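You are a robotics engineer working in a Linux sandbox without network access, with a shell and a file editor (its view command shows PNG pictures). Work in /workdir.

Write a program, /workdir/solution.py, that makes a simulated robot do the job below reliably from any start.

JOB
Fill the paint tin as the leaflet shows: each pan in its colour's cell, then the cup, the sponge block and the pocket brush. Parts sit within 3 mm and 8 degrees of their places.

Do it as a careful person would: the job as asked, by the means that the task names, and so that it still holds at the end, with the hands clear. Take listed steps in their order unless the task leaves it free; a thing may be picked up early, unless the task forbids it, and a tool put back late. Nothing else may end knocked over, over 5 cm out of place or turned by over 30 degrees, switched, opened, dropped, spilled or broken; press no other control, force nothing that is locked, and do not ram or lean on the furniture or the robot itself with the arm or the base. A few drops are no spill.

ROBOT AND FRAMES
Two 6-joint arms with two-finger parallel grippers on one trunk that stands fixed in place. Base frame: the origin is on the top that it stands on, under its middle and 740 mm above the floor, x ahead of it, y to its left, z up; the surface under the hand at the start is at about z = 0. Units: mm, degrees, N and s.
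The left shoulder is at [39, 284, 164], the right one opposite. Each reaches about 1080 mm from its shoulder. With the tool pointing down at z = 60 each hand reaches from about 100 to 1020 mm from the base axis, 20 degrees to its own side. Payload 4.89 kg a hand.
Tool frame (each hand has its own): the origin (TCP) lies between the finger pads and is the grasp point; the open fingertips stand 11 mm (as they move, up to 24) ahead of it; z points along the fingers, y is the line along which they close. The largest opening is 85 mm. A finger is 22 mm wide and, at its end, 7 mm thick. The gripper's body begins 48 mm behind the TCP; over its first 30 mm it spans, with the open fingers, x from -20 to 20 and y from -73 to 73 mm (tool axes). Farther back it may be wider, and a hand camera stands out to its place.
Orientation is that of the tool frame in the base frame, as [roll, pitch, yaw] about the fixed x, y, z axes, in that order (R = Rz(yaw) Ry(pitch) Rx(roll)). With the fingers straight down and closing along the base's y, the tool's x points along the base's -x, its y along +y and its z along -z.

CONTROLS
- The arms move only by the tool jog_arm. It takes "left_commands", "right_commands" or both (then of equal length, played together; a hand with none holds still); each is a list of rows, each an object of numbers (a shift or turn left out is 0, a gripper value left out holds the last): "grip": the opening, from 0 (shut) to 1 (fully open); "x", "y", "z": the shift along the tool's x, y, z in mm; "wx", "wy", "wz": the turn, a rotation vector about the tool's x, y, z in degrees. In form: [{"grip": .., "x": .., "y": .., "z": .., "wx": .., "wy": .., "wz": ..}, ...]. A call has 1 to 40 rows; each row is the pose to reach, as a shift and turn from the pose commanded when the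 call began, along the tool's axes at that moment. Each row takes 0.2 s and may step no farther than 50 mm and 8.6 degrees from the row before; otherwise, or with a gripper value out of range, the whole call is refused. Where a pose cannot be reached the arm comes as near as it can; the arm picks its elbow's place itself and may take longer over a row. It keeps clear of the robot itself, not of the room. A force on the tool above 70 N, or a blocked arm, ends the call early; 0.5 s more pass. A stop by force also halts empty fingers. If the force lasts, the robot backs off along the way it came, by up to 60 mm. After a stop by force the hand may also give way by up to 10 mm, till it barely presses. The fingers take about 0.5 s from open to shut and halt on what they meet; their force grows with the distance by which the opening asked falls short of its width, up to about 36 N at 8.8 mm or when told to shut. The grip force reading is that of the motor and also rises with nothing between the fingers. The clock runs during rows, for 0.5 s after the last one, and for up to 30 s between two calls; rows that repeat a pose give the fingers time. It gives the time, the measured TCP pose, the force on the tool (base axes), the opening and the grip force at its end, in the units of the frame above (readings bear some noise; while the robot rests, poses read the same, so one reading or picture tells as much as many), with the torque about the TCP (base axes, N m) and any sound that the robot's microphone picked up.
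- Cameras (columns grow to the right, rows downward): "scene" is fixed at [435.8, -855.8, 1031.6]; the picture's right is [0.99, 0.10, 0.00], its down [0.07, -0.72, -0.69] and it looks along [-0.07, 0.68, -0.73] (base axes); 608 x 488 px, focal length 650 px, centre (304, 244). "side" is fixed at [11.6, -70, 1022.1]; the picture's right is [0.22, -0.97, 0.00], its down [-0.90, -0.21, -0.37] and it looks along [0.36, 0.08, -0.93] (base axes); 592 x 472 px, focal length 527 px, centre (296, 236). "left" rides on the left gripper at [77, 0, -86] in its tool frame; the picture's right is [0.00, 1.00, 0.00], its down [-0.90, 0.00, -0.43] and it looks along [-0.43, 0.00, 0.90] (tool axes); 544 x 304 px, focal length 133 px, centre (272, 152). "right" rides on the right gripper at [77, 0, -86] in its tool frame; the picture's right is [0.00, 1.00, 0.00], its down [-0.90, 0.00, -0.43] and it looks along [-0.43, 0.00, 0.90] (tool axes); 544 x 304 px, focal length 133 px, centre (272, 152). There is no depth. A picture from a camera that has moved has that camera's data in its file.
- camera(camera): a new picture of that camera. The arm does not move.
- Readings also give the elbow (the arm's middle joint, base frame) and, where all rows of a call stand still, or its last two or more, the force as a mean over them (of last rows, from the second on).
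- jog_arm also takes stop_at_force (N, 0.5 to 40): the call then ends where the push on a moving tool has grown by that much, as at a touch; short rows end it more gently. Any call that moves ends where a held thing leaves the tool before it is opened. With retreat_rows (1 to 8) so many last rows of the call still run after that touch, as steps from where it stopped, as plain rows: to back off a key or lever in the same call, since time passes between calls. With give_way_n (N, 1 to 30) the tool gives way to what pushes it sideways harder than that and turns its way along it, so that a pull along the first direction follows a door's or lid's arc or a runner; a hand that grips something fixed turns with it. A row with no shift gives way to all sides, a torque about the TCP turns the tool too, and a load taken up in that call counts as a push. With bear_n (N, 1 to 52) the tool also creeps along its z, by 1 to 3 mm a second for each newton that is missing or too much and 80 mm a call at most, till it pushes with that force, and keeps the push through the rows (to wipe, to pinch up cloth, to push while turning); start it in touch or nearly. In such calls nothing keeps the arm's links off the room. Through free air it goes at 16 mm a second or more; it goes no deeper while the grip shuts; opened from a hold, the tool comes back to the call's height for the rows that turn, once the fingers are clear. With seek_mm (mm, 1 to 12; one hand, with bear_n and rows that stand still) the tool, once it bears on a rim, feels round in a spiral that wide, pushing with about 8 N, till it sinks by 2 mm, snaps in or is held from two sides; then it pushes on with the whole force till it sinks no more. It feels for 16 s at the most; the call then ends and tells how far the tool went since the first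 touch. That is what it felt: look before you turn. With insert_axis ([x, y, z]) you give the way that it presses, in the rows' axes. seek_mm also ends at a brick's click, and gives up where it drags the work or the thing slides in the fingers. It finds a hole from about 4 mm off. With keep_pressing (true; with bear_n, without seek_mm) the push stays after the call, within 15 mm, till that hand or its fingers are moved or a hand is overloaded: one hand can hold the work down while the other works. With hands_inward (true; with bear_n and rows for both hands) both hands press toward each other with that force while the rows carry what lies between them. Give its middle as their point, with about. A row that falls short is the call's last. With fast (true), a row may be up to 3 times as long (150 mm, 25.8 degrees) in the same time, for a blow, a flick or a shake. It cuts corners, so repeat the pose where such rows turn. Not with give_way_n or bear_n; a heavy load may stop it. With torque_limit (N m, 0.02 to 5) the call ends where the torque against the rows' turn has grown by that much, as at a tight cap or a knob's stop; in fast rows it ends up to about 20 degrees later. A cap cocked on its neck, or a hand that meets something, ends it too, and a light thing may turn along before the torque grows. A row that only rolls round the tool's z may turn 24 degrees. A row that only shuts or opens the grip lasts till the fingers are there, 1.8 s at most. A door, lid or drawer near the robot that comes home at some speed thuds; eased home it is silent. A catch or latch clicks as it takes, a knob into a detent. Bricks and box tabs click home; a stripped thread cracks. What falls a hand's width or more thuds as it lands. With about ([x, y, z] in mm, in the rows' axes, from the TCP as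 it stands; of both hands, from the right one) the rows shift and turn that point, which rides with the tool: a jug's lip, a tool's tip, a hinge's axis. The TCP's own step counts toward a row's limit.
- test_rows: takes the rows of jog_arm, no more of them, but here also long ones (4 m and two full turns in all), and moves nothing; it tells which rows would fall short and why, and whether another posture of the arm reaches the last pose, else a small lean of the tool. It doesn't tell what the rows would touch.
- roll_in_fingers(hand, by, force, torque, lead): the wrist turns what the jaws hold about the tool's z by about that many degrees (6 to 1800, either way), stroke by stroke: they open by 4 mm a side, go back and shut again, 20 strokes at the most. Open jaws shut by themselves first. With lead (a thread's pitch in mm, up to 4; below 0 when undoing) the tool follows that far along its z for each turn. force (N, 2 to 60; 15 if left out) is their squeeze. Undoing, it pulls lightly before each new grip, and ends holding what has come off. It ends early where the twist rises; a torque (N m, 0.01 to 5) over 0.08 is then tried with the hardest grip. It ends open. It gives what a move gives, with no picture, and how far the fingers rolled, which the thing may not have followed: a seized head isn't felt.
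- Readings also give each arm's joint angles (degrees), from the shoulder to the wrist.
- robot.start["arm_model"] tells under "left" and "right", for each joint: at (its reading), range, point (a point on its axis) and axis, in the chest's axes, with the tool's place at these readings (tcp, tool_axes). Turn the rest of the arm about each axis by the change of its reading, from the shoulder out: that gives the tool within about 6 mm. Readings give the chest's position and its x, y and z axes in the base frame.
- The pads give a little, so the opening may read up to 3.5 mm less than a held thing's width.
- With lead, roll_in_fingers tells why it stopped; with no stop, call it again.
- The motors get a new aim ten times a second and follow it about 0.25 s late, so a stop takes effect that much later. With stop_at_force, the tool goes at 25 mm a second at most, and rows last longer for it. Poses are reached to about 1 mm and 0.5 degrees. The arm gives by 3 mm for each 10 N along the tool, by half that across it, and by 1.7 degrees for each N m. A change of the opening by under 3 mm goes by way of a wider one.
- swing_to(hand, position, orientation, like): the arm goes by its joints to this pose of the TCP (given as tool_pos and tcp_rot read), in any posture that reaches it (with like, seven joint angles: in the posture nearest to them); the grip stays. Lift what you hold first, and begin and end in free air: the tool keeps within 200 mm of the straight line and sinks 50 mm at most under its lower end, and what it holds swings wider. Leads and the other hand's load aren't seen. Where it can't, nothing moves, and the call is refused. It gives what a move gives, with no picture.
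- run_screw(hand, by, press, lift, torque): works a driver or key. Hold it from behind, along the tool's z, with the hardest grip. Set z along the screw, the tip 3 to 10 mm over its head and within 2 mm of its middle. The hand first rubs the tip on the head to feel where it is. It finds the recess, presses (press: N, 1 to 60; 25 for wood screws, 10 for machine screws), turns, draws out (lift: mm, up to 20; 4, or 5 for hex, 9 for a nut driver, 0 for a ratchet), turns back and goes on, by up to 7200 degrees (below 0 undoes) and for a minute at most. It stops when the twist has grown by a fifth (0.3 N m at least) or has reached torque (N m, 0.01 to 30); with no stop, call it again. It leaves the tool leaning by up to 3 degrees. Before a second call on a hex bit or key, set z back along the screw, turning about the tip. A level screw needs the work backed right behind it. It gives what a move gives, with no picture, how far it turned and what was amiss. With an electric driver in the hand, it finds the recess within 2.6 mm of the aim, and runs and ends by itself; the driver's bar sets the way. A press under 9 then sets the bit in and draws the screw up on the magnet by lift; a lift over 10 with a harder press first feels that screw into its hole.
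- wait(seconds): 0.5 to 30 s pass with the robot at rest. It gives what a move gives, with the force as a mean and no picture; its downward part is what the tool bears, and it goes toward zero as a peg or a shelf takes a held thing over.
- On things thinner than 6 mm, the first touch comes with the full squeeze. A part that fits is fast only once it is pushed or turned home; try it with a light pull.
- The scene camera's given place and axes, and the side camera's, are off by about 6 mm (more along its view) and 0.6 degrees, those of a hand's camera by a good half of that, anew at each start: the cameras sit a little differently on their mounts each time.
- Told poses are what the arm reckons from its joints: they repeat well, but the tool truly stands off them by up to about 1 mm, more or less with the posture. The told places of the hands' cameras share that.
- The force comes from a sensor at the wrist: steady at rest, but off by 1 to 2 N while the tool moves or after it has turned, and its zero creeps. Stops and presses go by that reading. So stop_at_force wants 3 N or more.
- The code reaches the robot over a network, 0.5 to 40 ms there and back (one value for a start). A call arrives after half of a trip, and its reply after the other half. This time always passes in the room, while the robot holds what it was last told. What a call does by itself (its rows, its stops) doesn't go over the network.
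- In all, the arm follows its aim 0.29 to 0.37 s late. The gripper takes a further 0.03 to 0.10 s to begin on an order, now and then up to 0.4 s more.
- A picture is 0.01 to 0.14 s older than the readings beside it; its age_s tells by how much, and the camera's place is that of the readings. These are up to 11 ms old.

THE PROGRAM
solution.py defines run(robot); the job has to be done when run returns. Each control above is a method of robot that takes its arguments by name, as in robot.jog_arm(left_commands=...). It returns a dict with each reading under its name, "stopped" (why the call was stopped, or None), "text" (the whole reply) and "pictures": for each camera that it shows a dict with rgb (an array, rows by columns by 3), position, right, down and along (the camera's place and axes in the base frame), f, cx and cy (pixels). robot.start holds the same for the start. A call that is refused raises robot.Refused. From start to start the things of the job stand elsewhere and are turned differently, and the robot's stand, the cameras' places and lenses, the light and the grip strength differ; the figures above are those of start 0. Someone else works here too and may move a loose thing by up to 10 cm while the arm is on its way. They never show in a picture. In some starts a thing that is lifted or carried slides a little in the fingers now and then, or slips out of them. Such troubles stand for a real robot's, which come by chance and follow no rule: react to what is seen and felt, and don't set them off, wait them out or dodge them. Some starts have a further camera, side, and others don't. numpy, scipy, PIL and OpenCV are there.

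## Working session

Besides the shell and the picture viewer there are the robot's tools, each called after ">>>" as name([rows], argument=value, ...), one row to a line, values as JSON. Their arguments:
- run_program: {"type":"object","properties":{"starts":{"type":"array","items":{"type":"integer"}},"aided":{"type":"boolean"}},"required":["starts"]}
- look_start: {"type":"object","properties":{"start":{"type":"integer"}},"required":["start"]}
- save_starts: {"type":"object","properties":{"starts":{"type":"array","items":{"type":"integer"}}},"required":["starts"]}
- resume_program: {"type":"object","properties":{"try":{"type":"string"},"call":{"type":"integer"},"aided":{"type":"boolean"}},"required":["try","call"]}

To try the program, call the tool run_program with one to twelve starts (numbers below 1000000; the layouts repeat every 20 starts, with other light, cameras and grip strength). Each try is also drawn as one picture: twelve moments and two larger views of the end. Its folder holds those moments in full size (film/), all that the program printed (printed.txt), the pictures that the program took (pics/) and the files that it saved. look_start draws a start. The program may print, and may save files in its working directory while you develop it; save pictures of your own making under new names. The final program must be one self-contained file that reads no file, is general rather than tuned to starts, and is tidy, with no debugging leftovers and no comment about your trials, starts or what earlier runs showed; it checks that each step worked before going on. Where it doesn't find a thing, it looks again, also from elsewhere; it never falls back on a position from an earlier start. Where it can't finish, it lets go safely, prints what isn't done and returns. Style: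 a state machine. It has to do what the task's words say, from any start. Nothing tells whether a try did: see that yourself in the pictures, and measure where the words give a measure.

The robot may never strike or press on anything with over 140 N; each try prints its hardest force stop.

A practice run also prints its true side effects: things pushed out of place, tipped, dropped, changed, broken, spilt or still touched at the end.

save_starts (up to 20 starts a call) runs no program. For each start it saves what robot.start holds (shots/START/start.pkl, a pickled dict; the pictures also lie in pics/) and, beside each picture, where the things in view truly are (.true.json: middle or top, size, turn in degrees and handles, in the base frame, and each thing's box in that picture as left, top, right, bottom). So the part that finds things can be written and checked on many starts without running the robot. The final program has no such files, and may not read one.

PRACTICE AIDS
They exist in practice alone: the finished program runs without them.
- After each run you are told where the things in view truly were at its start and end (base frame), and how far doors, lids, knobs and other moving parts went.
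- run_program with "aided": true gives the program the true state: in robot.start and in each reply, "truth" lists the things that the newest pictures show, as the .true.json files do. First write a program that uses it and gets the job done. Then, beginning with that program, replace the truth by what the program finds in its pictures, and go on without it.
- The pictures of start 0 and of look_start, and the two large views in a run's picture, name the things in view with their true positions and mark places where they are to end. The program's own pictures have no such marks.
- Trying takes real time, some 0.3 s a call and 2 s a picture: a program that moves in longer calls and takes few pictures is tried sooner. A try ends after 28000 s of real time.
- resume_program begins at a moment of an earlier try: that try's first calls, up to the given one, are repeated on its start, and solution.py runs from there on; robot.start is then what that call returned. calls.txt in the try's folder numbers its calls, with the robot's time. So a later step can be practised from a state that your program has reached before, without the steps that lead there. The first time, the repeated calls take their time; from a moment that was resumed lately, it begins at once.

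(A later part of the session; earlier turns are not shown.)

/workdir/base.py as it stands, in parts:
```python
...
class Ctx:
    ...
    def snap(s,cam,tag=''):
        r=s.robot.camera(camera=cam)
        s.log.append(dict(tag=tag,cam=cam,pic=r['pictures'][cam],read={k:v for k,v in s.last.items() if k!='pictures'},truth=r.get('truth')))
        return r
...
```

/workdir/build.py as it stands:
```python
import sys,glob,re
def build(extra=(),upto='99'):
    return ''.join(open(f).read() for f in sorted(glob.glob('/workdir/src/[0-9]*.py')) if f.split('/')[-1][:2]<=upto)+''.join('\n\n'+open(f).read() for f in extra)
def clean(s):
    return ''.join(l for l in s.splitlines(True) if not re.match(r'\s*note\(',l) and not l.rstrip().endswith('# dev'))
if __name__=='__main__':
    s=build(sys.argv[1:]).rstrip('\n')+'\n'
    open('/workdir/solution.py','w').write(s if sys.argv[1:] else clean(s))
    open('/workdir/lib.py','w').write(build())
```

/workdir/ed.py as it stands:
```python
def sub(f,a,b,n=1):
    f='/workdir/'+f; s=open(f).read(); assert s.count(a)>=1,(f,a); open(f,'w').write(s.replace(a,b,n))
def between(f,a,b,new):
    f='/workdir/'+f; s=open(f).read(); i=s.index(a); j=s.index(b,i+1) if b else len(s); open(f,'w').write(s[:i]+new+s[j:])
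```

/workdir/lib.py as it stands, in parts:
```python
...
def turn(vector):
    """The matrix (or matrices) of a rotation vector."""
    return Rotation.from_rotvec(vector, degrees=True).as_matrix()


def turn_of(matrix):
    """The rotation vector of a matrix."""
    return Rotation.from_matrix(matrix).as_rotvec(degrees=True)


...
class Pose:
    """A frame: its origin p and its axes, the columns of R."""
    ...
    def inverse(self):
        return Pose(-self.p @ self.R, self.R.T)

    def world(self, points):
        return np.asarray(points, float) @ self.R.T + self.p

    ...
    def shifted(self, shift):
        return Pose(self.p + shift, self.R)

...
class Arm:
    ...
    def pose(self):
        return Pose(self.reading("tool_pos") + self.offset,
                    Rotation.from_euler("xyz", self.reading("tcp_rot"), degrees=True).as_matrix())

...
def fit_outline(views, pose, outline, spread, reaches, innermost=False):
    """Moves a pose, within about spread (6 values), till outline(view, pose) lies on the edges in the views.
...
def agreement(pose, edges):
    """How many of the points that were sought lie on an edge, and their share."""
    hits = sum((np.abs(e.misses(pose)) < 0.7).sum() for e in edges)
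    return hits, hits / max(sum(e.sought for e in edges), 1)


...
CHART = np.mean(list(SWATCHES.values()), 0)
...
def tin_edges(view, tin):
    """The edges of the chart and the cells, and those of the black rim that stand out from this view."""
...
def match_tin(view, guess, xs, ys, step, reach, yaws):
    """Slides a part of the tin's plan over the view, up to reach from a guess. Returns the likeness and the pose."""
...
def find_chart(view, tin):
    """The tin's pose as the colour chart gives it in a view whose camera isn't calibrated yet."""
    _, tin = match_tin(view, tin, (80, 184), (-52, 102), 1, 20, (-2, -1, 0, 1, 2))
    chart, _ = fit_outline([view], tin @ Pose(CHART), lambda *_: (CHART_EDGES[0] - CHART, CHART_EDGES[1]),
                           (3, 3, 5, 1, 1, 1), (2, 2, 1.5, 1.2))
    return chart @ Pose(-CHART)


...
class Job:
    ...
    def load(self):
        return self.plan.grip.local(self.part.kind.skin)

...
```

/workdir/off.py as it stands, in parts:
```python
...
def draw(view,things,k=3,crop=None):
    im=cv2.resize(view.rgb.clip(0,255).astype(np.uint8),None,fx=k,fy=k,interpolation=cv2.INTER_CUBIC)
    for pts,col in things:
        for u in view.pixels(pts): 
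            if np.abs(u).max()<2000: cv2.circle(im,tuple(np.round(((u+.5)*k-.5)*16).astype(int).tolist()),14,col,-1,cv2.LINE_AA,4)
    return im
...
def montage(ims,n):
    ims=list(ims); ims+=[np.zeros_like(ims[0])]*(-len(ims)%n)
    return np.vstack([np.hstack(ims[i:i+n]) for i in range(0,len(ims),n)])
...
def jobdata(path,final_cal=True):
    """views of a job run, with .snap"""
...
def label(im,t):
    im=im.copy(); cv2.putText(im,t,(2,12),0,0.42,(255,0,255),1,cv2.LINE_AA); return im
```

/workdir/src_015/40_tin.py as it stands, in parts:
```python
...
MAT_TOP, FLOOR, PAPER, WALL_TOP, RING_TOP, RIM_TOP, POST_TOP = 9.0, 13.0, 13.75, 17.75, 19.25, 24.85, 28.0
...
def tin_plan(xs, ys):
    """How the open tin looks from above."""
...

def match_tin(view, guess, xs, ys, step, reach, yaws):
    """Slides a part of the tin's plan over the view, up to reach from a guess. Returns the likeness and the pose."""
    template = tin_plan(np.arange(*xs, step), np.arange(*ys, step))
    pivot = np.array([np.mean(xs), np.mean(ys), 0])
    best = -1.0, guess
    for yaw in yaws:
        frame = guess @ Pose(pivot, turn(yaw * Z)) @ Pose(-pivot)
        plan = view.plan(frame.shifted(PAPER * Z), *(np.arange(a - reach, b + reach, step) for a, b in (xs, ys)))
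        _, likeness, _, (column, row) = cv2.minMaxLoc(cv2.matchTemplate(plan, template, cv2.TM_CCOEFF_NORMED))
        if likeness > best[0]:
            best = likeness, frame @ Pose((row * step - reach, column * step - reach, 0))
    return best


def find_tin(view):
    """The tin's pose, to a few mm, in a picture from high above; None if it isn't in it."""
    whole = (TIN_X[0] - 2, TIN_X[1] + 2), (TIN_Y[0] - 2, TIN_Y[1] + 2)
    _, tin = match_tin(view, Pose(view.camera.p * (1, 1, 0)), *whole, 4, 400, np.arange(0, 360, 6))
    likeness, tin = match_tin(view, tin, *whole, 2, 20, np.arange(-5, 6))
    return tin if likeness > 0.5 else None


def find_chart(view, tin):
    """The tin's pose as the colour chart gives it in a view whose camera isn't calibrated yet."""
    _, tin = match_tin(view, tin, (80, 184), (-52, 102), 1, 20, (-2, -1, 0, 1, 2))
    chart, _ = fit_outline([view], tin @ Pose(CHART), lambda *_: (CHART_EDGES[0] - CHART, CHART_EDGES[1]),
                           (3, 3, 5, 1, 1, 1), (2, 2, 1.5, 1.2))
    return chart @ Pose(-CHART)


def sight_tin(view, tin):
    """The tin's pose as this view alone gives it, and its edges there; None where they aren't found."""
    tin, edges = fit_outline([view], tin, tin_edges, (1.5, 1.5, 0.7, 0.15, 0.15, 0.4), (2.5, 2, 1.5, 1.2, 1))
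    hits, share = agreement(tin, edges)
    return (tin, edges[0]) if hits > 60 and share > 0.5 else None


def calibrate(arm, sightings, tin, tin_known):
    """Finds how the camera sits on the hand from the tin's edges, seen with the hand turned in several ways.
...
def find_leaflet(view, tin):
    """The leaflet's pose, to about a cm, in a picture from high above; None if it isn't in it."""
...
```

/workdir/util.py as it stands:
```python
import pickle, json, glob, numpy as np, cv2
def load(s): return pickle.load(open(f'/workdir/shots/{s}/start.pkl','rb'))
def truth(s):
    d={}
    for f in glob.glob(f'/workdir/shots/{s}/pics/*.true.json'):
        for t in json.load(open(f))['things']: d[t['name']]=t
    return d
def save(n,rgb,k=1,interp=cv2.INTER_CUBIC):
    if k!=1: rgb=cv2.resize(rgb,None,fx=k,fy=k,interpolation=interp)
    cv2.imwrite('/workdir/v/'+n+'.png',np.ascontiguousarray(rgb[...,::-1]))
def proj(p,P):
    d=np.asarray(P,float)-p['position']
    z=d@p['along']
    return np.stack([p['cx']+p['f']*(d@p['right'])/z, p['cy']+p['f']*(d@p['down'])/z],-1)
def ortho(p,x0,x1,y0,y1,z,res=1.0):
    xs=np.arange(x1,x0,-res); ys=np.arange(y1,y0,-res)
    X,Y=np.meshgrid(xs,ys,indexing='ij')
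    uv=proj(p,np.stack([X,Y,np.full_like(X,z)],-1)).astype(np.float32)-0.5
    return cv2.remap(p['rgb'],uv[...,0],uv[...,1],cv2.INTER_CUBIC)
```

>>> run_program(starts=[15,36,57,78,99,33], aided=true)

```text
start 15: the program ran to its end; ended at 1151 s after 1056 calls; force stops 0; side effects: none; picture: runs/017_start15/film.png
truly, at the start (base frame, mm): white paint pan middle [263.0, -270.0, 17.0], turned 95.0 degrees; yellow paint pan middle [385.0, 417.0, 14.0], turned 141.0 degrees; orange paint pan middle [465.0, -250.0, 17.0], turned -79.0 degrees; red paint pan middle [434.0, 295.0, 17.0], turned 89.0 degrees; pink paint pan middle [409.0, -351.0, 8.0], turned -103.0 degrees; purple paint pan middle [262.0, 339.0, 17.0], turned -23.0 degrees; blue paint pan middle [352.0, -361.0, 8.0], turned -135.0 degrees; teal paint pan middle [334.0, 314.0, 17.0], turned -137.0 degrees; green paint pan middle [474.0, -315.0, 15.0], turned 159.0 degrees; brown paint pan middle [221.0, 199.0, 17.0], turned 98.0 degrees; grey paint pan middle [394.0, -208.0, 17.0], turned 4.0 degrees; black paint pan middle [526.0, 387.0, 8.0], turned 1.0 degrees; small water cup middle [322.0, -116.0, 20.0], turned 0.0 degrees; sponge block middle [220.0, -191.0, 18.0], turned 77.0 degrees; pocket brush middle [390.0, 359.0, 23.0], turned 90.0 degrees; leaflet middle [620.0, 42.0, 133.0], turned -91.0 degrees
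truly, at the end (base frame, mm): white paint pan middle [320.0, 135.0, 21.0], turned 90.0 degrees; yellow paint pan middle [320.0, 111.0, 21.0], turned 90.0 degrees; orange paint pan middle [320.0, 87.0, 21.0], turned -90.0 degrees; red paint pan middle [320.0, 63.0, 21.0], turned -90.0 degrees; pink paint pan middle [320.0, 39.0, 21.0], turned -90.0 degrees; purple paint pan middle [320.0, 15.0, 21.0], turned -90.0 degrees; blue paint pan middle [261.0, 134.0, 21.0], turned 90.0 degrees; teal paint pan middle [262.0, 110.0, 21.0], turned 90.0 degrees; green paint pan middle [262.0, 87.0, 21.0], turned -90.0 degrees; brown paint pan middle [262.0, 63.0, 21.0], turned 90.0 degrees; grey paint pan middle [262.0, 39.0, 21.0], turned -90.0 degrees; black paint pan middle [262.0, 15.0, 21.0], turned -89.0 degrees; small water cup middle [323.0, -29.0, 24.0], turned 68.0 degrees; sponge block middle [261.0, -30.0, 22.0], turned 90.0 degrees; pocket brush middle [291.0, 74.0, 27.0], turned 0.0 degrees; leaflet middle [620.0, 42.0, 133.0], turned -91.0 degrees
truly, parts that move: paint tin lid turns from 0 (shut) to 180 (open) degrees: 180 at the start, 180 to 180 on the way, 180 at the end
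carry (orange): the fingers are 42.0 mm apart and don't hold it
carry (teal): the fingers are 30.8 mm apart and don't hold it
carry (blue): the fingers are 42.0 mm apart and don't hold it
insert (blue): it stays 2.8 mm above its seat
carry (green): the fingers are 9.5 mm apart and don't hold it
carry (sponge block): the fingers are 38.1 mm apart and don't hold it
The tin is filled.
cpu 59 time 1151 pics 247 tries 31

start 36: the program ran to its end; ended at 1307 s after 1244 calls; force stops 0; side effects: none; picture: runs/017_start36/film.png
truly, at the start (base frame, mm): white paint pan middle [357.0, -421.0, 8.0], turned -149.0 degrees; yellow paint pan middle [237.0, 226.0, 17.0], turned -76.0 degrees; orange paint pan middle [435.0, -294.0, 17.0], turned 12.0 degrees; red paint pan middle [285.0, 282.0, 17.0], turned -130.0 degrees; pink paint pan middle [478.0, -289.0, 17.0], turned 98.0 degrees; purple paint pan middle [388.0, 137.0, 17.0], turned 30.0 degrees; blue paint pan middle [415.0, -347.0, 17.0], turned 127.0 degrees; teal paint pan middle [489.0, 239.0, 17.0], turned -113.0 degrees; green paint pan middle [311.0, -308.0, 17.0], turned -133.0 degrees; brown paint pan middle [381.0, 261.0, 17.0], turned 53.0 degrees; grey paint pan middle [388.0, -127.0, 17.0], turned 101.0 degrees; black paint pan middle [368.0, 354.0, 17.0], turned 117.0 degrees; small water cup middle [246.0, -217.0, 20.0], turned 138.0 degrees; sponge block middle [360.0, -235.0, 18.0], turned 26.0 degrees; pocket brush middle [390.0, 309.0, 23.0], turned 90.0 degrees; leaflet middle [619.0, -32.0, 133.0], turned -92.0 degrees
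truly, at the end (base frame, mm): white paint pan middle [316.0, 84.0, 21.0], turned -90.0 degrees; yellow paint pan middle [316.0, 60.0, 21.0], turned -90.0 degrees; orange paint pan middle [316.0, 36.0, 21.0], turned 90.0 degrees; red paint pan middle [316.0, 12.0, 21.0], turned 90.0 degrees; pink paint pan middle [316.0, -12.0, 21.0], turned 90.0 degrees; purple paint pan middle [316.0, -36.0, 21.0], turned -90.0 degrees; blue paint pan middle [258.0, 85.0, 21.0], turned -90.0 degrees; teal paint pan middle [259.0, 60.0, 21.0], turned -90.0 degrees; green paint pan middle [259.0, 36.0, 21.0], turned 90.0 degrees; brown paint pan middle [258.0, 12.0, 21.0], turned -90.0 degrees; grey paint pan middle [258.0, -12.0, 21.0], turned 91.0 degrees; black paint pan middle [258.0, -36.0, 21.0], turned 90.0 degrees; small water cup middle [319.0, -80.0, 24.0], turned 179.0 degrees; sponge block middle [257.0, -80.0, 22.0], turned 90.0 degrees; pocket brush middle [288.0, 25.0, 27.0], turned 0.0 degrees
truly, parts that move: paint tin lid turns from 0 (shut) to 180 (open) degrees: 180 at the start, 180 to 180 on the way, 180 at the end
carry (white): the fingers are 42.0 mm apart and don't hold it
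carry (teal): the fingers are 30.8 mm apart and don't hold it
carry (green): the fingers are 42.0 mm apart and don't hold it
insert (grey): the right arm stopped: the arm fell short
insert (grey): it stays 2.7 mm above its seat
carry (cup): the fingers are 45.6 mm apart and don't hold it
pick (brush): no grip has room
The tin is filled.
cpu 72 time 1307 pics 306 tries 33

start 57: the program ran to its end; ended at 1087 s after 992 calls; force stops 0; side effects: none; picture: runs/017_start57/film.png
truly, at the start (base frame, mm): white paint pan middle [333.0, -436.0, 8.0], turned 106.0 degrees; yellow paint pan middle [224.0, 159.0, 17.0], turned 104.0 degrees; orange paint pan middle [228.0, -204.0, 17.0], turned 43.0 degrees; red paint pan middle [285.0, 288.0, 17.0], turned 40.0 degrees; pink paint pan middle [353.0, -210.0, 17.0], turned -153.0 degrees; purple paint pan middle [569.0, 242.0, 8.0], turned -92.0 degrees; blue paint pan middle [463.0, -159.0, 17.0], turned 108.0 degrees; teal paint pan middle [380.0, 378.0, 8.0], turned -105.0 degrees; green paint pan middle [386.0, -293.0, 17.0], turned 58.0 degrees; brown paint pan middle [345.0, 207.0, 17.0], turned -70.0 degrees; grey paint pan middle [272.0, -242.0, 17.0], turned -18.0 degrees; black paint pan middle [222.0, 208.0, 17.0], turned -54.0 degrees; small water cup middle [472.0, -372.0, 16.0], turned 81.0 degrees; sponge block middle [324.0, -345.0, 18.0], turned -157.0 degrees; pocket brush middle [390.0, 309.0, 23.0], turned 90.0 degrees; leaflet middle [621.0, -29.0, 133.0], turned -89.0 degrees
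truly, at the end (base frame, mm): white paint pan middle [320.0, 85.0, 21.0], turned -90.0 degrees; yellow paint pan middle [319.0, 62.0, 21.0], turned 90.0 degrees; orange paint pan middle [320.0, 38.0, 21.0], turned 90.0 degrees; red paint pan middle [320.0, 13.0, 21.0], turned -90.0 degrees; pink paint pan middle [320.0, -10.0, 21.0], turned -90.0 degrees; purple paint pan middle [320.0, -34.0, 21.0], turned 90.0 degrees; blue paint pan middle [261.0, 86.0, 21.0], turned -90.0 degrees; teal paint pan middle [261.0, 61.0, 21.0], turned -90.0 degrees; green paint pan middle [262.0, 37.0, 21.0], turned 90.0 degrees; brown paint pan middle [262.0, 14.0, 21.0], turned -90.0 degrees; grey paint pan middle [262.0, -11.0, 21.0], turned 90.0 degrees; black paint pan middle [262.0, -35.0, 21.0], turned -90.0 degrees; small water cup middle [323.0, -79.0, 24.0], turned -78.0 degrees; sponge block middle [260.0, -79.0, 22.0], turned 90.0 degrees; pocket brush middle [290.0, 25.0, 27.0], turned 0.0 degrees
truly, parts that move: paint tin lid turns from 0 (shut) to 180 (open) degrees: 180 at the start, 180 to 180 on the way, 180 at the end
carry (yellow): the fingers are 31.2 mm apart and don't hold it
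carry (purple): the fingers are 42.0 mm apart and don't hold it
carry (grey): the fingers are 31.2 mm apart and don't hold it
carry (sponge block): the fingers are 38.0 mm apart and don't hold it
The tin is filled.
cpu 54 time 1087 pics 226 tries 30

start 78: the program ran to its end; ended at 1203 s after 1119 calls; force stops 0; side effects: none; picture: runs/017_start78/film.png
truly, at the start (base frame, mm): white paint pan middle [248.0, -202.0, 17.0], turned 70.0 degrees; yellow paint pan middle [233.0, 172.0, 17.0], turned -51.0 degrees; orange paint pan middle [414.0, -259.0, 17.0], turned 6.0 degrees; red paint pan middle [369.0, 409.0, 8.0], turned -36.0 degrees; pink paint pan middle [439.0, -130.0, 17.0], turned 101.0 degrees; purple paint pan middle [428.0, 359.0, 17.0], turned -18.0 degrees; blue paint pan middle [243.0, -324.0, 17.0], turned -167.0 degrees; teal paint pan middle [217.0, 301.0, 17.0], turned 72.0 degrees; green paint pan middle [171.0, -159.0, 17.0], turned 21.0 degrees; brown paint pan middle [521.0, 287.0, 8.0], turned -14.0 degrees; grey paint pan middle [398.0, -146.0, 17.0], turned -171.0 degrees; black paint pan middle [168.0, 154.0, 17.0], turned 160.0 degrees; small water cup middle [304.0, -429.0, 11.0], turned 21.0 degrees; sponge block middle [365.0, -404.0, 9.0], turned -93.0 degrees; pocket brush middle [340.0, 309.0, 23.0], turned 90.0 degrees; leaflet middle [570.0, 0.0, 133.0], turned -90.0 degrees
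truly, at the end (base frame, mm): white paint pan middle [268.0, 86.0, 21.0], turned 89.0 degrees; yellow paint pan middle [269.0, 62.0, 21.0], turned -90.0 degrees; orange paint pan middle [269.0, 38.0, 21.0], turned 90.0 degrees; red paint pan middle [269.0, 14.0, 21.0], turned -90.0 degrees; pink paint pan middle [269.0, -10.0, 21.0], turned -90.0 degrees; purple paint pan middle [269.0, -34.0, 21.0], turned -90.0 degrees; blue paint pan middle [211.0, 86.0, 21.0], turned 90.0 degrees; teal paint pan middle [211.0, 62.0, 21.0], turned -90.0 degrees; green paint pan middle [211.0, 39.0, 21.0], turned 90.0 degrees; brown paint pan middle [210.0, 15.0, 21.0], turned 90.0 degrees; grey paint pan middle [211.0, -10.0, 21.0], turned 90.0 degrees; black paint pan middle [211.0, -34.0, 21.0], turned 90.0 degrees; small water cup middle [271.0, -77.0, 24.0], turned 160.0 degrees; sponge block middle [208.0, -77.0, 22.0], turned 90.0 degrees; pocket brush middle [240.0, 26.0, 27.0], turned -1.0 degrees; leaflet middle [570.0, 0.0, 133.0], turned -90.0 degrees
truly, parts that move: paint tin lid turns from 0 (shut) to 180 (open) degrees: 180 at the start, 180 to 180 on the way, 180 at the end
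carry (pink): the fingers are 30.7 mm apart and don't hold it
pick (red): the fingers are 20.3 mm apart and don't hold it
carry (green): the fingers are 42.1 mm apart and don't hold it
carry (brown): the fingers are 42.1 mm apart and don't hold it
carry (sponge block): the fingers are 38.0 mm apart and don't hold it
The tin is filled.
cpu 65 time 1204 pics 265 tries 33

start 99: the program ran to its end; ended at 1104 s after 952 calls; force stops 0; side effects: none; picture: runs/017_start99/film.png
truly, at the start (base frame, mm): white paint pan middle [301.0, -259.0, 17.0], turned -166.0 degrees; yellow paint pan middle [368.0, 188.0, 17.0], turned 165.0 degrees; orange paint pan middle [181.0, -138.0, 17.0], turned 152.0 degrees; red paint pan middle [277.0, 248.0, 17.0], turned 87.0 degrees; pink paint pan middle [239.0, -153.0, 17.0], turned -67.0 degrees; purple paint pan middle [268.0, 146.0, 17.0], turned 5.0 degrees; blue paint pan middle [359.0, -133.0, 17.0], turned -16.0 degrees; teal paint pan middle [244.0, 201.0, 17.0], turned 61.0 degrees; green paint pan middle [379.0, -295.0, 17.0], turned -66.0 degrees; brown paint pan middle [420.0, 355.0, 17.0], turned 101.0 degrees; grey paint pan middle [219.0, -338.0, 17.0], turned -154.0 degrees; black paint pan middle [250.0, 289.0, 17.0], turned 2.0 degrees; small water cup middle [181.0, -216.0, 20.0], turned 55.0 degrees; sponge block middle [508.0, -357.0, 9.0], turned -34.0 degrees; pocket brush middle [340.0, 309.0, 23.0], turned 90.0 degrees; leaflet middle [576.0, -9.0, 133.0], turned -89.0 degrees
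truly, at the end (base frame, mm): white paint pan middle [270.0, 83.0, 21.0], turned -90.0 degrees; yellow paint pan middle [270.0, 59.0, 21.0], turned -90.0 degrees; orange paint pan middle [270.0, 36.0, 21.0], turned -90.0 degrees; red paint pan middle [270.0, 12.0, 21.0], turned 90.0 degrees; pink paint pan middle [270.0, -12.0, 21.0], turned -90.0 degrees; purple paint pan middle [270.0, -36.0, 21.0], turned -90.0 degrees; blue paint pan middle [211.0, 84.0, 21.0], turned 90.0 degrees; teal paint pan middle [211.0, 60.0, 21.0], turned 90.0 degrees; green paint pan middle [212.0, 35.0, 21.0], turned 91.0 degrees; brown paint pan middle [212.0, 11.0, 21.0], turned 90.0 degrees; grey paint pan middle [212.0, -13.0, 21.0], turned -90.0 degrees; black paint pan middle [212.0, -37.0, 21.0], turned 90.0 degrees; small water cup middle [272.0, -81.0, 24.0], turned 100.0 degrees; sponge block middle [210.0, -81.0, 22.0], turned 90.0 degrees; pocket brush middle [241.0, 23.0, 27.0], turned 0.0 degrees; leaflet middle [576.0, -9.0, 133.0], turned -89.0 degrees
truly, parts that move: paint tin lid turns from 0 (shut) to 180 (open) degrees: 180 at the start, 180 to 180 on the way, 180 at the end
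carry (white): the fingers are 42.0 mm apart and don't hold it
carry (grey): the fingers are 30.8 mm apart and don't hold it
carry (black): the fingers are 42.0 mm apart and don't hold it
carry (brush): the fingers are 23.5 mm apart and don't hold it
The tin is filled.
cpu 57 time 1104 pics 221 tries 28

start 33: the program ran to its end; ended at 89 s after 59 calls; force stops 0; side effects: none; picture: runs/017_start33/film.png
truly, at the start (base frame, mm): white paint pan middle [360.0, -110.0, 17.0], turned -74.0 degrees; yellow paint pan middle [480.0, 187.0, 17.0], turned 76.0 degrees; orange paint pan middle [402.0, -333.0, 8.0], turned 9.0 degrees; red paint pan middle [402.0, 263.0, 17.0], turned -156.0 degrees; pink paint pan middle [408.0, -246.0, 17.0], turned -161.0 degrees; purple paint pan middle [297.0, 362.0, 17.0], turned -65.0 degrees; blue paint pan middle [236.0, -125.0, 17.0], turned 61.0 degrees; teal paint pan middle [218.0, 196.0, 17.0], turned -117.0 degrees; green paint pan middle [510.0, -348.0, 8.0], turned 6.0 degrees; brown paint pan middle [311.0, 297.0, 17.0], turned -21.0 degrees; grey paint pan middle [518.0, -311.0, 10.0], turned -171.0 degrees; black paint pan middle [233.0, 318.0, 17.0], turned -111.0 degrees; small water cup middle [506.0, -233.0, 16.0], turned -38.0 degrees; sponge block middle [318.0, -265.0, 18.0], turned -34.0 degrees; pocket brush middle [390.0, 359.0, 23.0], turned 90.0 degrees; leaflet middle [620.0, 48.0, 133.0], turned -89.0 degrees
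truly, at the end (base frame, mm): white paint pan middle [360.0, -110.0, 17.0], turned -74.0 degrees; yellow paint pan middle [480.0, 187.0, 17.0], turned 76.0 degrees; orange paint pan middle [402.0, -333.0, 8.0], turned 9.0 degrees; red paint pan middle [402.0, 263.0, 17.0], turned -156.0 degrees; pink paint pan middle [408.0, -246.0, 17.0], turned -161.0 degrees; purple paint pan middle [297.0, 362.0, 17.0], turned -65.0 degrees; blue paint pan middle [236.0, -125.0, 17.0], turned 61.0 degrees; teal paint pan middle [218.0, 196.0, 17.0], turned -117.0 degrees; green paint pan middle [510.0, -348.0, 8.0], turned 6.0 degrees; brown paint pan middle [311.0, 297.0, 17.0], turned -21.0 degrees; grey paint pan middle [518.0, -311.0, 10.0], turned -171.0 degrees; black paint pan middle [233.0, 318.0, 17.0], turned -111.0 degrees; small water cup middle [506.0, -233.0, 16.0], turned -38.0 degrees; sponge block middle [318.0, -265.0, 18.0], turned -34.0 degrees; pocket brush middle [390.0, 359.0, 23.0], turned 90.0 degrees; leaflet middle [620.0, 48.0, 133.0], turned -89.0 degrees
truly, parts that move: paint tin lid turns from 0 (shut) to 180 (open) degrees: 180 at the start, 180 to 180 on the way, 180 at the end
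calibrate (None): the right camera doesn't make out the chart
calibrate (None): the right camera's pictures of the tin don't agree
calibrate (None): the right camera's pictures of the tin don't agree
The tin and its leaflet can't be made out.
Not in place: yellow, white, orange, pink, red, purple, teal, blue, green, grey, brown, black, cup, sponge block, brush
cpu 4 time 89 pics 15 tries 0
```

```bash
cd /workdir && cat runs/017_start33/notes.txt | head -20; cat > t27.py <<'E'
from off import *
D=pickle.load(open('runs/017_start33/log.pkl','rb'))
ims=[]
for i,e in enumerate(D['log']):
    print(i,e['tag'],e['cam'],e['snap']['tin'] and (e['snap']['tin'][0].round(1),round(np.degrees(np.arctan2(e['snap']['tin'][1][1,0],e['snap']['tin'][1][0,0])),1)),e['pic']['f'])
    ims.append(label(e['pic']['rgb'],str(i)))
save('a',montage(ims[:6],2))
E
python3 t27.py
```

```text
  !! CALIBRATE: the right camera doesn't make out the chart
26s RECOVER None 
  !! CALIBRATE: the right camera's pictures of the tin don't agree
55s RECOVER None 
  !! CALIBRATE: the right camera's pictures of the tin don't agree
84s RECOVER None 
0 find_tin right None 133.1
1 calibrate right (array([301. ,  46.3,   0. ]), np.float64(0.0)) 133.1
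2 calibrate right (array([301. ,  46.3,   0. ]), np.float64(0.0)) 133.1
3 calibrate right (array([301. ,  46.3,   0. ]), np.float64(0.0)) 133.1
4 calibrate right (array([301. ,  46.3,   0. ]), np.float64(0.0)) 133.1
5 find_tin right (array([301. ,  46.3,   0. ]), np.float64(0.0)) 133.1
6 calibrate right (array([299.7,  50.3,   0. ]), np.float64(0.0)) 133.1
7 calibrate right (array([299.7,  50.3,   0. ]), np.float64(0.0)) 133.1
8 calibrate right (array([299.7,  50.3,   0. ]), np.float64(0.0)) 133.1
9 calibrate right (array([299.7,  50.3,   0. ]), np.float64(0.0)) 133.1
10 find_tin right (array([299.7,  50.3,   0. ]), np.float64(0.0)) 133.1
11 calibrate right (array([300.1,  45.7,   0. ]), np.float64(0.0)) 133.1
12 calibrate right (array([300.1,  45.7,   0. ]), np.float64(0.0)) 133.1
13 calibrate right (array([300.1,  45.7,   0. ]), np.float64(0.0)) 133.1
14 calibrate right (array([300.1,  45.7,   0. ]), np.float64(0.0)) 133.1
```

View /workdir/v/a.png

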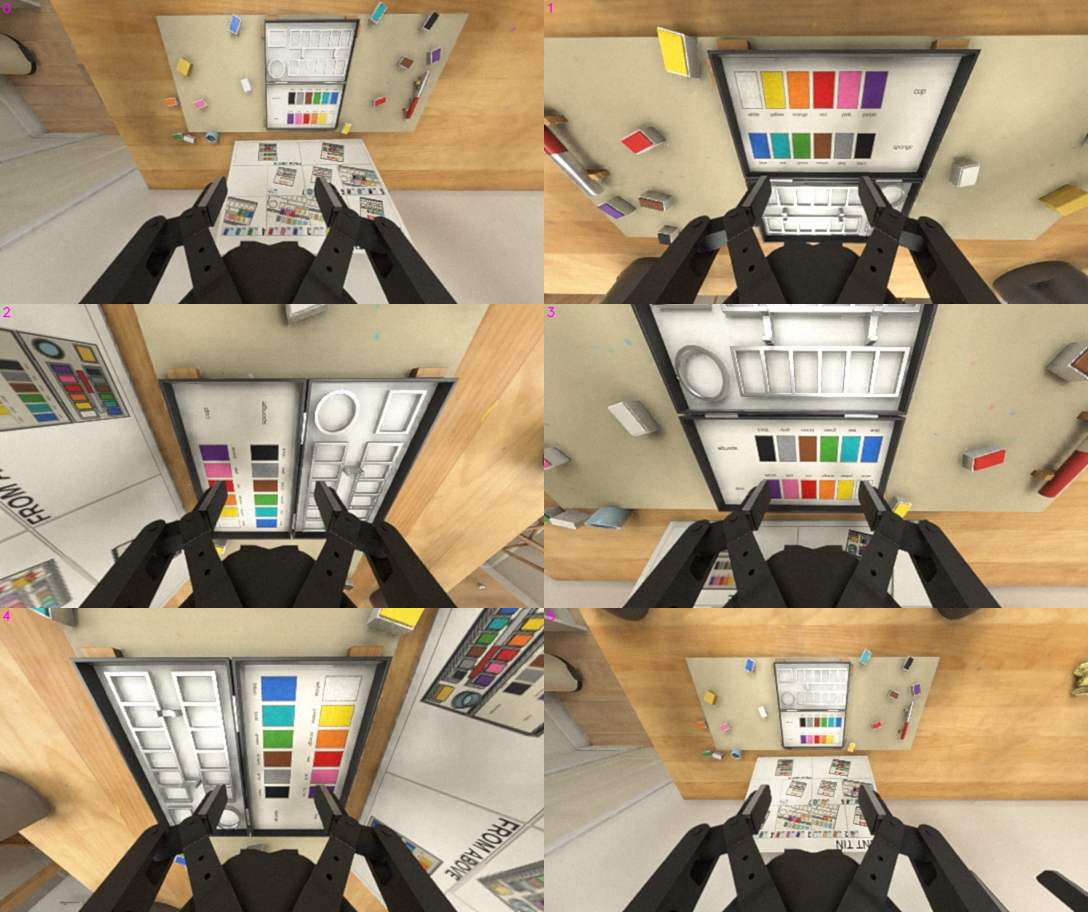

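```bash
cd /workdir && cat > t28.py <<'E'
from off import *
rig,room,views=jobdata('017_start33')
ims=[]
for v in views:
    if v.tag!='calibrate': continue
    tin0=Pose(*v.snap['tin'])
    like,t1=match_tin(v,tin0,(80,184),(-52,102),1,20,(-2,-1,0,1,2))
    t2=find_chart(v,tin0)
    t3,edges=fit_outline([v],t2,tin_edges,(1.5,1.5,0.7,0.15,0.15,0.4),(2.5,2,1.5,1.2,1))
    print(v.index,round(like,2),t1.world(CHART).round(1),t2.world(CHART).round(1),turn_of(t2.R).round(1),t3.world(CHART).round(1),turn_of(t3.R).round(1),agreement(t3,edges))
    if v.index<5:
        im=draw(v,[(t3.world(tin_edges(v,t3)[0]),(255,0,255))],k=2); ims.append(im[:500,200:900])
save('a',montage(ims,2))
print([t for t in views[0].truth.values() if 'tin' in t['name']])
E
python3 t28.py
```

```text
1 0.66 [417.2  75.9  13.8] [416.1  75.9  12.8] [ 0.1 -0.2 -0.1] [416.   76.   12.8] [ 0.  -0.3 -0.1] (np.int64(243), np.float64(0.5305676855895196))
2 0.58 [422.2  72.9  13.8] [423.5  77.2   8.8] [-0.3 -0.4 -0.3] [423.9  78.    7.6] [-0.1 -0.5 -0.4] (np.int64(303), np.float64(0.608433734939759))
3 0.58 [425.2  73.9  13.8] [425.5  74.   13.2] [-0.8  1.   0.1] [426.  74.  13.] [-1.   1.4 -0.2] (np.int64(192), np.float64(0.43243243243243246))
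4 0.67 [420.2  69.9  13.8] [420.3  69.5  12.6] [ 1.6  1.  -0.2] [420.4  69.7  11.7] [ 1.9  1.4 -0.1] (np.int64(233), np.float64(0.45956607495069035))
6 0.67 [417.9  75.9  13.8] [418.4  76.3  12.7] [-0.6 -2.   0.1] [418.5  76.2  12. ] [-0.6 -2.5  0.1] (np.int64(287), np.float64(0.5869120654396728))
7 0.59 [421.9  73.9  13.8] [422.7  76.5  10.8] [-0.6 -0.4 -0.4] [423.   76.9  10.2] [-0.9 -0.1 -0.2] (np.int64(271), np.float64(0.5508130081300813))
8 0.59 [425.9  73.9  13.8] [425.8  74.   12.4] [-1.1 -0.4  0.1] [426.   73.9  11.9] [-1.5 -0.3  0.3] (np.int64(189), np.float64(0.45985401459854014))
9 0.67 [419.9  69.9  13.8] [419.2  69.6  13.1] [ 1.  -1.1  0.4] [418.7  69.3  12.7] [ 0.9 -1.2  0.1] (np.int64(272), np.float64(0.5354330708661418))
11 0.67 [417.3  75.3  13.8] [416.4  76.   12.5] [-0.7  0.3 -0.2] [416.3  76.1  12.6] [-1.1  0.3 -0.2] (np.int64(236), np.float64(0.5186813186813187))
12 0.58 [422.3  73.3  13.8] [423.5  77.2   9.1] [-0.2 -0.6 -0.3] [423.7  78.    8. ] [ 0.  -0.6 -0.3] (np.int64(301), np.float64(0.6056338028169014))
13 0.59 [426.3  73.3  13.8] [426.5  73.6  13.2] [ 0.4  0.2 -0.1] [427.1  73.7  12.5] [ 0.4  0.1 -0.2] (np.int64(215), np.float64(0.5218446601941747))
14 0.67 [420.3  70.3  13.8] [420.7  70.2  12.4] [-0.6  0.9 -0.2] [420.6  70.3  12.2] [-0.4  1.  -0.1] (np.int64(244), np.float64(0.47843137254901963))
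[]
```

View /workdir/v/a.png

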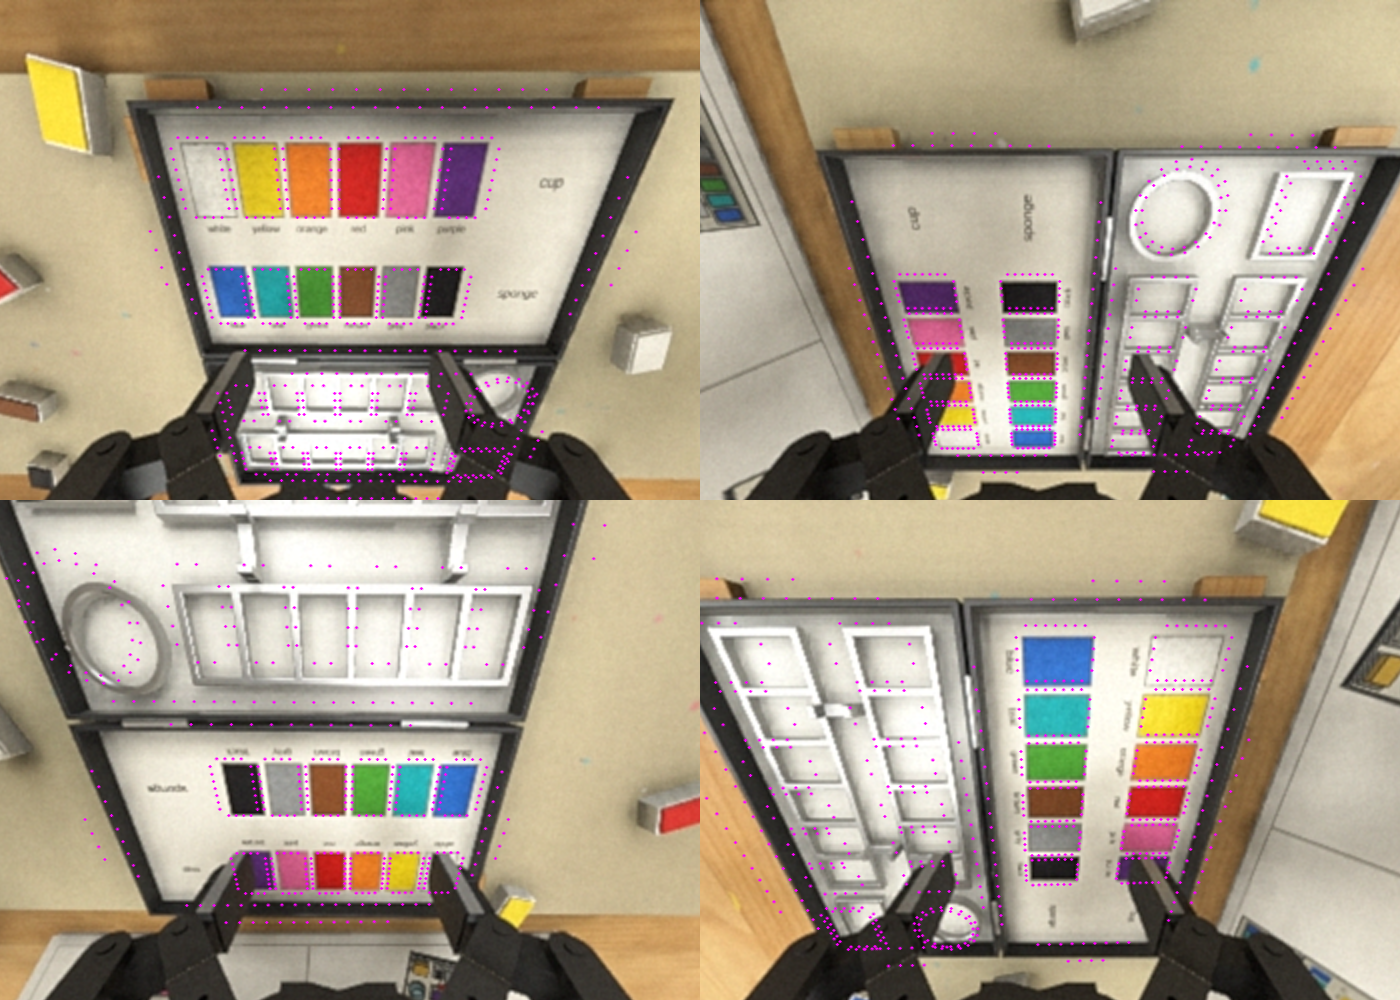

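```bash
cd /workdir && cat > e1.py <<'E'
from ed import *
f='src/40_tin.py'
between(f,'def match_tin','def find_tin','''def match_tin(view, guess, xs, ys, step, reach, yaws, rises=(0,)):
    """Slides a part of the tin's plan over the view, up to reach from a guess, which is turned by each of yaws and
    raised by each of rises. Returns the likeness and the pose."""
    template = tin_plan(np.arange(*xs, step), np.arange(*ys, step))
    pivot = np.array([np.mean(xs), np.mean(ys), 0])
    best = -1.0, guess
    for yaw, rise in itertools.product(yaws, rises):
        frame = guess @ Pose(pivot + rise * Z, turn(yaw * Z)) @ Pose(-pivot)
        plan = view.plan(frame.shifted(PAPER * Z), *(np.arange(a - reach, b + reach, step) for a, b in (xs, ys)))
        _, likeness, _, (column, row) = cv2.minMaxLoc(cv2.matchTemplate(plan, template, cv2.TM_CCOEFF_NORMED))
        if likeness > best[0]:
            best = likeness, frame @ Pose((row * step - reach, column * step - reach, 0))
    return best


''')
sub(f,'''    _, tin = match_tin(view, tin, (80, 184), (-52, 102), 1, 20, (-2, -1, 0, 1, 2))
''','''    _, tin = match_tin(view, tin, (80, 184), (-52, 102), 1, 36, np.arange(-3, 4), np.arange(-21, 22, 3))
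''')
E
python3 e1.py && python3 build.py dev/log.py && cat > t29.py <<'E'
from off import *
rng=np.random.default_rng(int(sys.argv[2]) if len(sys.argv)>2 else 0)
K=float(sys.argv[1])
for f in sorted(glob.glob('runs/01[5-7]_*/log.pkl')):
    r=f.split('/')[1]; rig,room,views=jobdata(r); truth_tin=room.tin
    for arm in rig.arms:
        cal=[v for v in views if v.tag=='calibrate' and v.arm is arm][:4]
        if not cal: continue
        m0=arm.mount; arm.mount=Pose(); arm.offset=np.zeros(3)
        first=[v for v in views if v.tag=='find_tin' and v.arm is arm][:1]
        # total error = drawn afresh, K times the usual size
        err=Pose(K*rng.normal(size=3)*(2,2,4),turn(K*rng.normal(size=3)*0.35)) if K else m0
        for v in cal+first: v.told=v.told@m0@err.inverse(); v.free=v.free
        t0=time.time()
        tin=find_tin(first[0]) if first else Pose(*cal[0].snap['tin'])
        if tin is None: print(r,arm.side,'NO TIN',err.p.round(1)); continue
        lf=find_leaflet(first[0],tin) if first else room.leaflet
        S=[sight_tin(v,find_chart(v,tin)) for v in cal]; n=sum(s is not None for s in S)
        sh=[round(agreement(s[0],[s[1]])[1],2) for s in S if s]
        try:
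            t=calibrate(arm,[s[1] for s in S if s],tin,False)
            print(r[4:],arm.side,'err',err.p.round(1),turn_of(err.R).round(1),n,np.array(sh),'left',(arm.mount.p-err.p).round(1),'leaf',lf and (lf.p-room.leaflet.p).round(),round(time.time()-t0,1))
        except Exception as e: print(r,arm.side,'FAIL',err.p.round(1),n,e)
E
python3 t29.py 0
```

```text
start28 left err [ 2.5 -3.1 -1.1] [-0.  -0.1 -0.1] 4 [0.98 0.97 0.93 0.95] left [-0.  -0.2 -0.1] leaf [0. 0. 0.] 3.4
start28 right err [-1.7  0.4 -0.9] [-0.4 -0.1 -0. ] 4 [0.95 0.98 0.97 0.96] left [ 0.  -0.3 -0. ] leaf [-3.  3. -0.] 4.7
start34 left err [ 3.4 -0.8 -6.3] [ 0.1 -0.3  0.1] 4 [0.91 0.96 0.95 0.93] left [ 0.1  0.  -0. ] leaf [0. 0. 0.] 3.6
start34 right err [ 3.9 -2.8 -1.2] [-0.1 -0.   0.1] 4 [0.86 0.9  0.92 0.86] left [-0.1 -0.5 -0.1] leaf [ 1. -3. -0.] 4.3
start47 left err [-2.2  2.1  5.3] [ 0.4 -0.1 -0.1] 4 [0.96 0.96 0.97 0.96] left [0.2 0.  0. ] leaf [0. 0. 0.] 3.1
start47 right err [-3.8  5.3  0.4] [ 0.2  0.2 -0. ] 4 [0.91 0.92 0.92 0.92] left [ 0.1 -0.4  0. ] leaf [-1. -1. -0.] 3.9
start3 left err [-5.4 -1.2  1.6] [ 0.4  0.1 -0.1] 4 [0.93 0.95 0.95 0.92] left [-0.3 -0.1  0. ] leaf [0. 0. 0.] 3.4
start3 right err [-1.  -0.3 -2.3] [-0.1  0.   0.2] 4 [0.94 0.97 0.97 0.97] left [-0.1  0.  -0. ] leaf [-1.  0. -0.] 4.4
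start30 left err [2.1 1.2 4.4] [-0.1 -0.4  0.1] 4 [0.93 0.96 0.88 0.92] left [ 0.2 -0.1  0. ] leaf [0. 0. 0.] 3.5
start30 right err [ 1.8  0.7 -7.7] [ 0.4 -0.5  0.2] 4 [0.97 0.97 0.95 0.96] left [-0.6 -0.2 -0. ] leaf [ 3.  1. -0.] 4.5
start48 left err [ 3.3 -0.   3. ] [ 0.1  0.  -0.1] 4 [0.96 0.97 0.96 0.98] left [ 0.1  0.1 -0. ] leaf [0. 0. 0.] 3.4
start48 right err [0.9 1.5 1.9] [ 0.3  0.  -0.1] 4 [0.95 0.98 0.97 0.94] left [-0.3 -0.4 -0. ] leaf [-0. -1. -0.] 4.2
start54 left err [-3.2  2.3 -4.8] [0.  0.3 0.2] 4 [0.95 0.93 0.92 0.96] left [-0.  -0.1  0. ] leaf [0. 0. 0.] 3.3
start54 right err [ 2.4  3.7 -4.5] [ 0.1  0.3 -0. ] 4 [0.98 0.95 0.94 0.94] left [-0.1 -0.2  0. ] leaf [-1. -3. -0.] 4.3
start15 left err [-1.5 -0.3 -7.4] [-0.2  0.2 -0.1] 4 [0.96 0.97 0.93 0.98] left [-0.  -0.1  0.2] leaf [0. 0. 0.] 3.7
start15 right err [ 2.7  1.4 -6.5] [-0.2 -0.2  0.6] 4 [0.93 0.95 0.96 0.94] left [-0.1 -0.3  0. ] leaf [-3. -4. -0.] 5.0
start33 right err [0. 0. 0.] [0. 0. 0.] 4 [0.91 0.94 0.96 0.94] left [  1.5  -3.7 -12.7] leaf [-1. -5.  0.] 5.4
start36 left err [-2.7 -2.7 -0.8] [-0.2 -0.2  0.1] 4 [0.89 0.92 0.86 0.88] left [-0.  -0.1 -0. ] leaf [0. 0. 0.] 3.8
start36 right err [ 1.4  1.2 -0.4] [ 0.3 -0.1  0. ] 4 [0.92 0.95 0.96 0.93] left [-0.1 -0.2 -0. ] leaf [ 1. -1. -0.] 4.2
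start57 left err [-0.1 -1.2  1.3] [ 0.3 -0.1  0.2] 4 [0.97 0.97 0.94 0.97] left [-0.3  0.1 -0. ] leaf [0. 0. 0.] 3.6
start57 right err [ 0.9  3.  -2.3] [ 0.2 -0.5  0.7] 4 [0.97 0.97 0.97 0.95] left [-0.1 -0.2 -0. ] leaf [-2.  1. -0.] 4.8
start78 left err [-4.3  1.   6.7] [ 0.1  0.2 -0.3] 4 [0.95 0.96 0.94 0.95] left [ 0.2 -0.3  0.1] leaf [0. 0. 0.] 3.6
start78 right err [-2.   2.4  0.5] [-0.1 -0.2 -0.1] 4 [0.89 0.94 0.97 0.91] left [-0.1 -0.1 -0.1] leaf [-2.  3.  0.] 4.9
start99 left err [1.3 1.8 6.7] [-0.1  0.3 -0. ] 4 [0.8  0.9  0.85 0.88] left [ 0.2 -0.7  0. ] leaf [0. 0. 0.] 3.5
start99 right err [ 0.1  0.9 -2.3] [ 0.   0.6 -0.2] 4 [0.96 0.97 0.98 0.97] left [ 0.1 -0.3 -0. ] leaf [-1. -4. -0.] 5.4
```

```bash
cd /workdir && sed -i 's/(2,2,4)/(2.5,2.5,4.5)/' t29.py && (python3 t29.py 2 1 > o1.txt & python3 t29.py 2 2 > o2.txt; wait); cat o1.txt o2.txt | awk '!/ 4 \[/ || /None/' ; echo; cat o1.txt o2.txt | wc -l; cat o1.txt o2.txt | grep -o "left \[[^]]*\] leaf.*" | tr -d '[]' | awk '{m=0; for(i=2;i<=4;i++){a=$i<0?-$i:$i; if(a>m)m=a}; l=0; for(i=6;i<=7;i++){a=$i<0?-$i:$i; if(a>l)l=a}; if(m>1||l>12)print}'
```

```text
25
left  0.1 -0.5 -0.  leaf  21. -23.  -0. 4.3
left -0.3 -0.4 -0.  leaf  -1. -20.  -0. 4.4
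left   1.6  -3.7 -12.7 leaf  1. -9.  0. 4.5
left -0.1 -0.2  0.  leaf  13. -30.  -0. 4.3bash:  5555 Killed                     python3 t29.py 2 2 > o2.txt
```

```bash
cd /workdir && for p in "15:INSERT" "36:INSERT" "36:PICK" "78:PICK"; do s=${p%:*}; k=${p#*:}; echo "== $s $k"; grep -B7 -A6 "!! $k" runs/017_start$s/notes.txt | cut -c1-140 | grep -v -E "hover|RECOVER"; done
```

```text
== 15 INSERT
  [147] inspected look0 m=0.96 true blue p d=[-0.3,-1.,0.5] tilt=0/0
  [148] gripped slip=[0.54,-0.,0.4] true blue p d=[0.8,-0.6,-0.5] tilt=0/0 yaw=-150.0
  plan left final=True w=30.0 depth=0.6 lean=0 look0 flat=True tilt=0 m=0.96
  [148] lifted  true blue p d=[1.3,-0.7,-0.6] tilt=0/0 yaw=-150.0
  [149] insert shift=[0.56,-0.34,0.] height=5.9 seen=True true blue p d=[-1.6,-0.9,2.4] tilt=0/0 yaw=90.0
  [149] seek height=2.8 moved=[1.49,2.93,2.8] true blue p d=[-1.9,-1.1,2.3] tilt=1/1 yaw=90.0
  !! INSERT: it stays 2.8 mm above its seat
  [149] lifted  true blue p d=[-1.,-0.3,2.7] tilt=1/1 yaw=90.0
  [150] put down height=2.7 true blue p d=[0.2,-0.7,2.2] tilt=0/0 yaw=-180.0
721s INSPECT blue look0 [341.,215.,19.] tilt0 m0.96
  [153] inspected look0 m=0.92 true blue p d=[-0.4,-0.7,0.5] tilt=0/0
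== 36 INSERT
  [132] inspected look0 m=0.76 true grey p d=[-0.3,1.3,0.5] tilt=0/0
  [133] gripped slip=[-0.,0.36,-0.2] true grey p d=[0.7,-0.1,-0.5] tilt=0/0 yaw=29.0
  plan right final=True w=19.0 depth=1.2 lean=0 look0 flat=True tilt=0 m=0.76
  [133] lifted  true grey p d=[0.9,0.1,-0.1] tilt=0/0 yaw=29.0
  [134] insert shift=[-0.31,-0.05,0.] height=2.6 seen=True true grey p d=[0.8,-0.3,0.1] tilt=0/0 yaw=90.0
  [134] seek height=-0.1 moved=[-2.62,-0.27,-0.1] true grey p d=[0.9,0.2,-0.6] tilt=0/0 yaw=90.0
  !! INSERT: the right arm stopped: the arm fell short
650s INSPECT grey look0 [259.,-11.,20.] tilt0 m0.76
  [137] inspected look0 m=0.73 true grey p d=[0.3,0.9,0.5] tilt=0/0
  [138] gripped slip=[0.,-0.32,-0.2] true grey p d=[-0.3,-0.3,-0.5] tilt=0/0 yaw=90.0
  plan right final=True w=19.0 depth=1.2 lean=0 look0 flat=True tilt=0 m=0.73
--
  [143] inspected look0 m=0.70 true grey p d=[0.6,1.1,0.5] tilt=0/0
  [144] gripped slip=[0.,-0.5,0.34] true grey p d=[-0.6,0.4,0.6] tilt=1/5 yaw=90.0
  plan right final=True w=19.0 depth=0.7 lean=5 look0 flat=False tilt=5 m=0.70
  [144] lifted  true grey p d=[0.3,0.2,1.8] tilt=2/5 yaw=91.0
  [145] insert shift=[0.,0.,0.] height=7.86 seen=False true grey p d=[-0.6,-0.2,2.4] tilt=3/0 yaw=90.0
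  [145] seek height=2.66 moved=[-2.38,-0.87,2.66] true grey p d=[0.1,0.2,2.2] tilt=3/1 yaw=90.0
  !! INSERT: it stays 2.7 mm above its seat
  [145] lifted  true grey p d=[-0.1,0.,2.8] tilt=3/1 yaw=90.0
  [146] put down height=2.86 true grey p d=[-0.2,-0.3,2.4] tilt=3/0 yaw=120.0
723s INSPECT grey look0 [296.,-166.,19.] tilt0 m0.70
  [149] inspected look0 m=0.82 true grey p d=[0.1,1.1,0.5] tilt=0/0
== 36 PICK
  [265] lifted  true pocket d=[0.1,1.4,-0.5] tilt=90/90 yaw=90.0
  [266] insert shift=[0.36,-0.14,0.] height=-0.52 seen=True true pocket d=[1.4,-0.5,-0.3] tilt=90/90 yaw=0.0
1174s INSPECT brush look6 [288.,20.,33.] tilt90 m0.93
  [270] inspected look6 m=0.85 true pocket d=[-0.4,0.2,-0.4] tilt=90/91
1179s NUDGE brush look6 [287.,20.,27.] tilt91 m0.85
1189s INSPECT brush look6 [287.,23.,27.] tilt90 m0.85
  [273] inspected look6 m=0.83 true pocket d=[0.7,0.9,-2.] tilt=90/92
  !! PICK: no grip has room
1199s SEARCH_TIN brush look6 [286.,25.,29.] tilt92 m0.83
  [277] stray spot=[290.89,14.11,13.] merit=[0.89]
1212s INSPECT brush look6 [287.,25.,27.] tilt90 m0.89
1220s SEARCH_TIN brush look6 [288.,-35.,28.] tilt90 m0.87
  [284] stray spot=[290.9,9.61,13.] merit=[0.86]
== 78 PICK
  [78] lifted  true pink p d=[0.8,0.,-0.2] tilt=0/0 yaw=-60.0
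  [79] insert shift=[-0.32,-0.16,0.] height=3.1 seen=True true pink p d=[1.2,-1.2,-0.4] tilt=0/0 yaw=-90.0
  [79] seek height=0. moved=[0.35,-2.04,0.] true pink p d=[1.3,-0.4,-0.5] tilt=1/1 yaw=-90.0
  [80] check merit=0.7 gap=[0.88,4.08] unlike=0.09 true pink p d=[0.6,-1.3,0.5] tilt=0/0 yaw=-90.0
366s INSPECT red look0 [370.,410.,7.] tilt0 m0.96
  [84] inspected look0 m=0.91 true red pa d=[-0.9,-0.5,0.5] tilt=0/0
  !! PICK: the fingers are 20.3 mm apart and don't hold it
389s SEARCH_TIN red look0 [370.,409.,8.] tilt0 m0.91
394s SEARCH_NEAR red look0 [370.,409.,8.] tilt0 m0.91
408s INSPECT red look0 [351.,483.,7.] tilt0 m0.91
  [93] inspected look0 m=0.90 true red pa d=[-1.,-0.3,0.5] tilt=0/0
```

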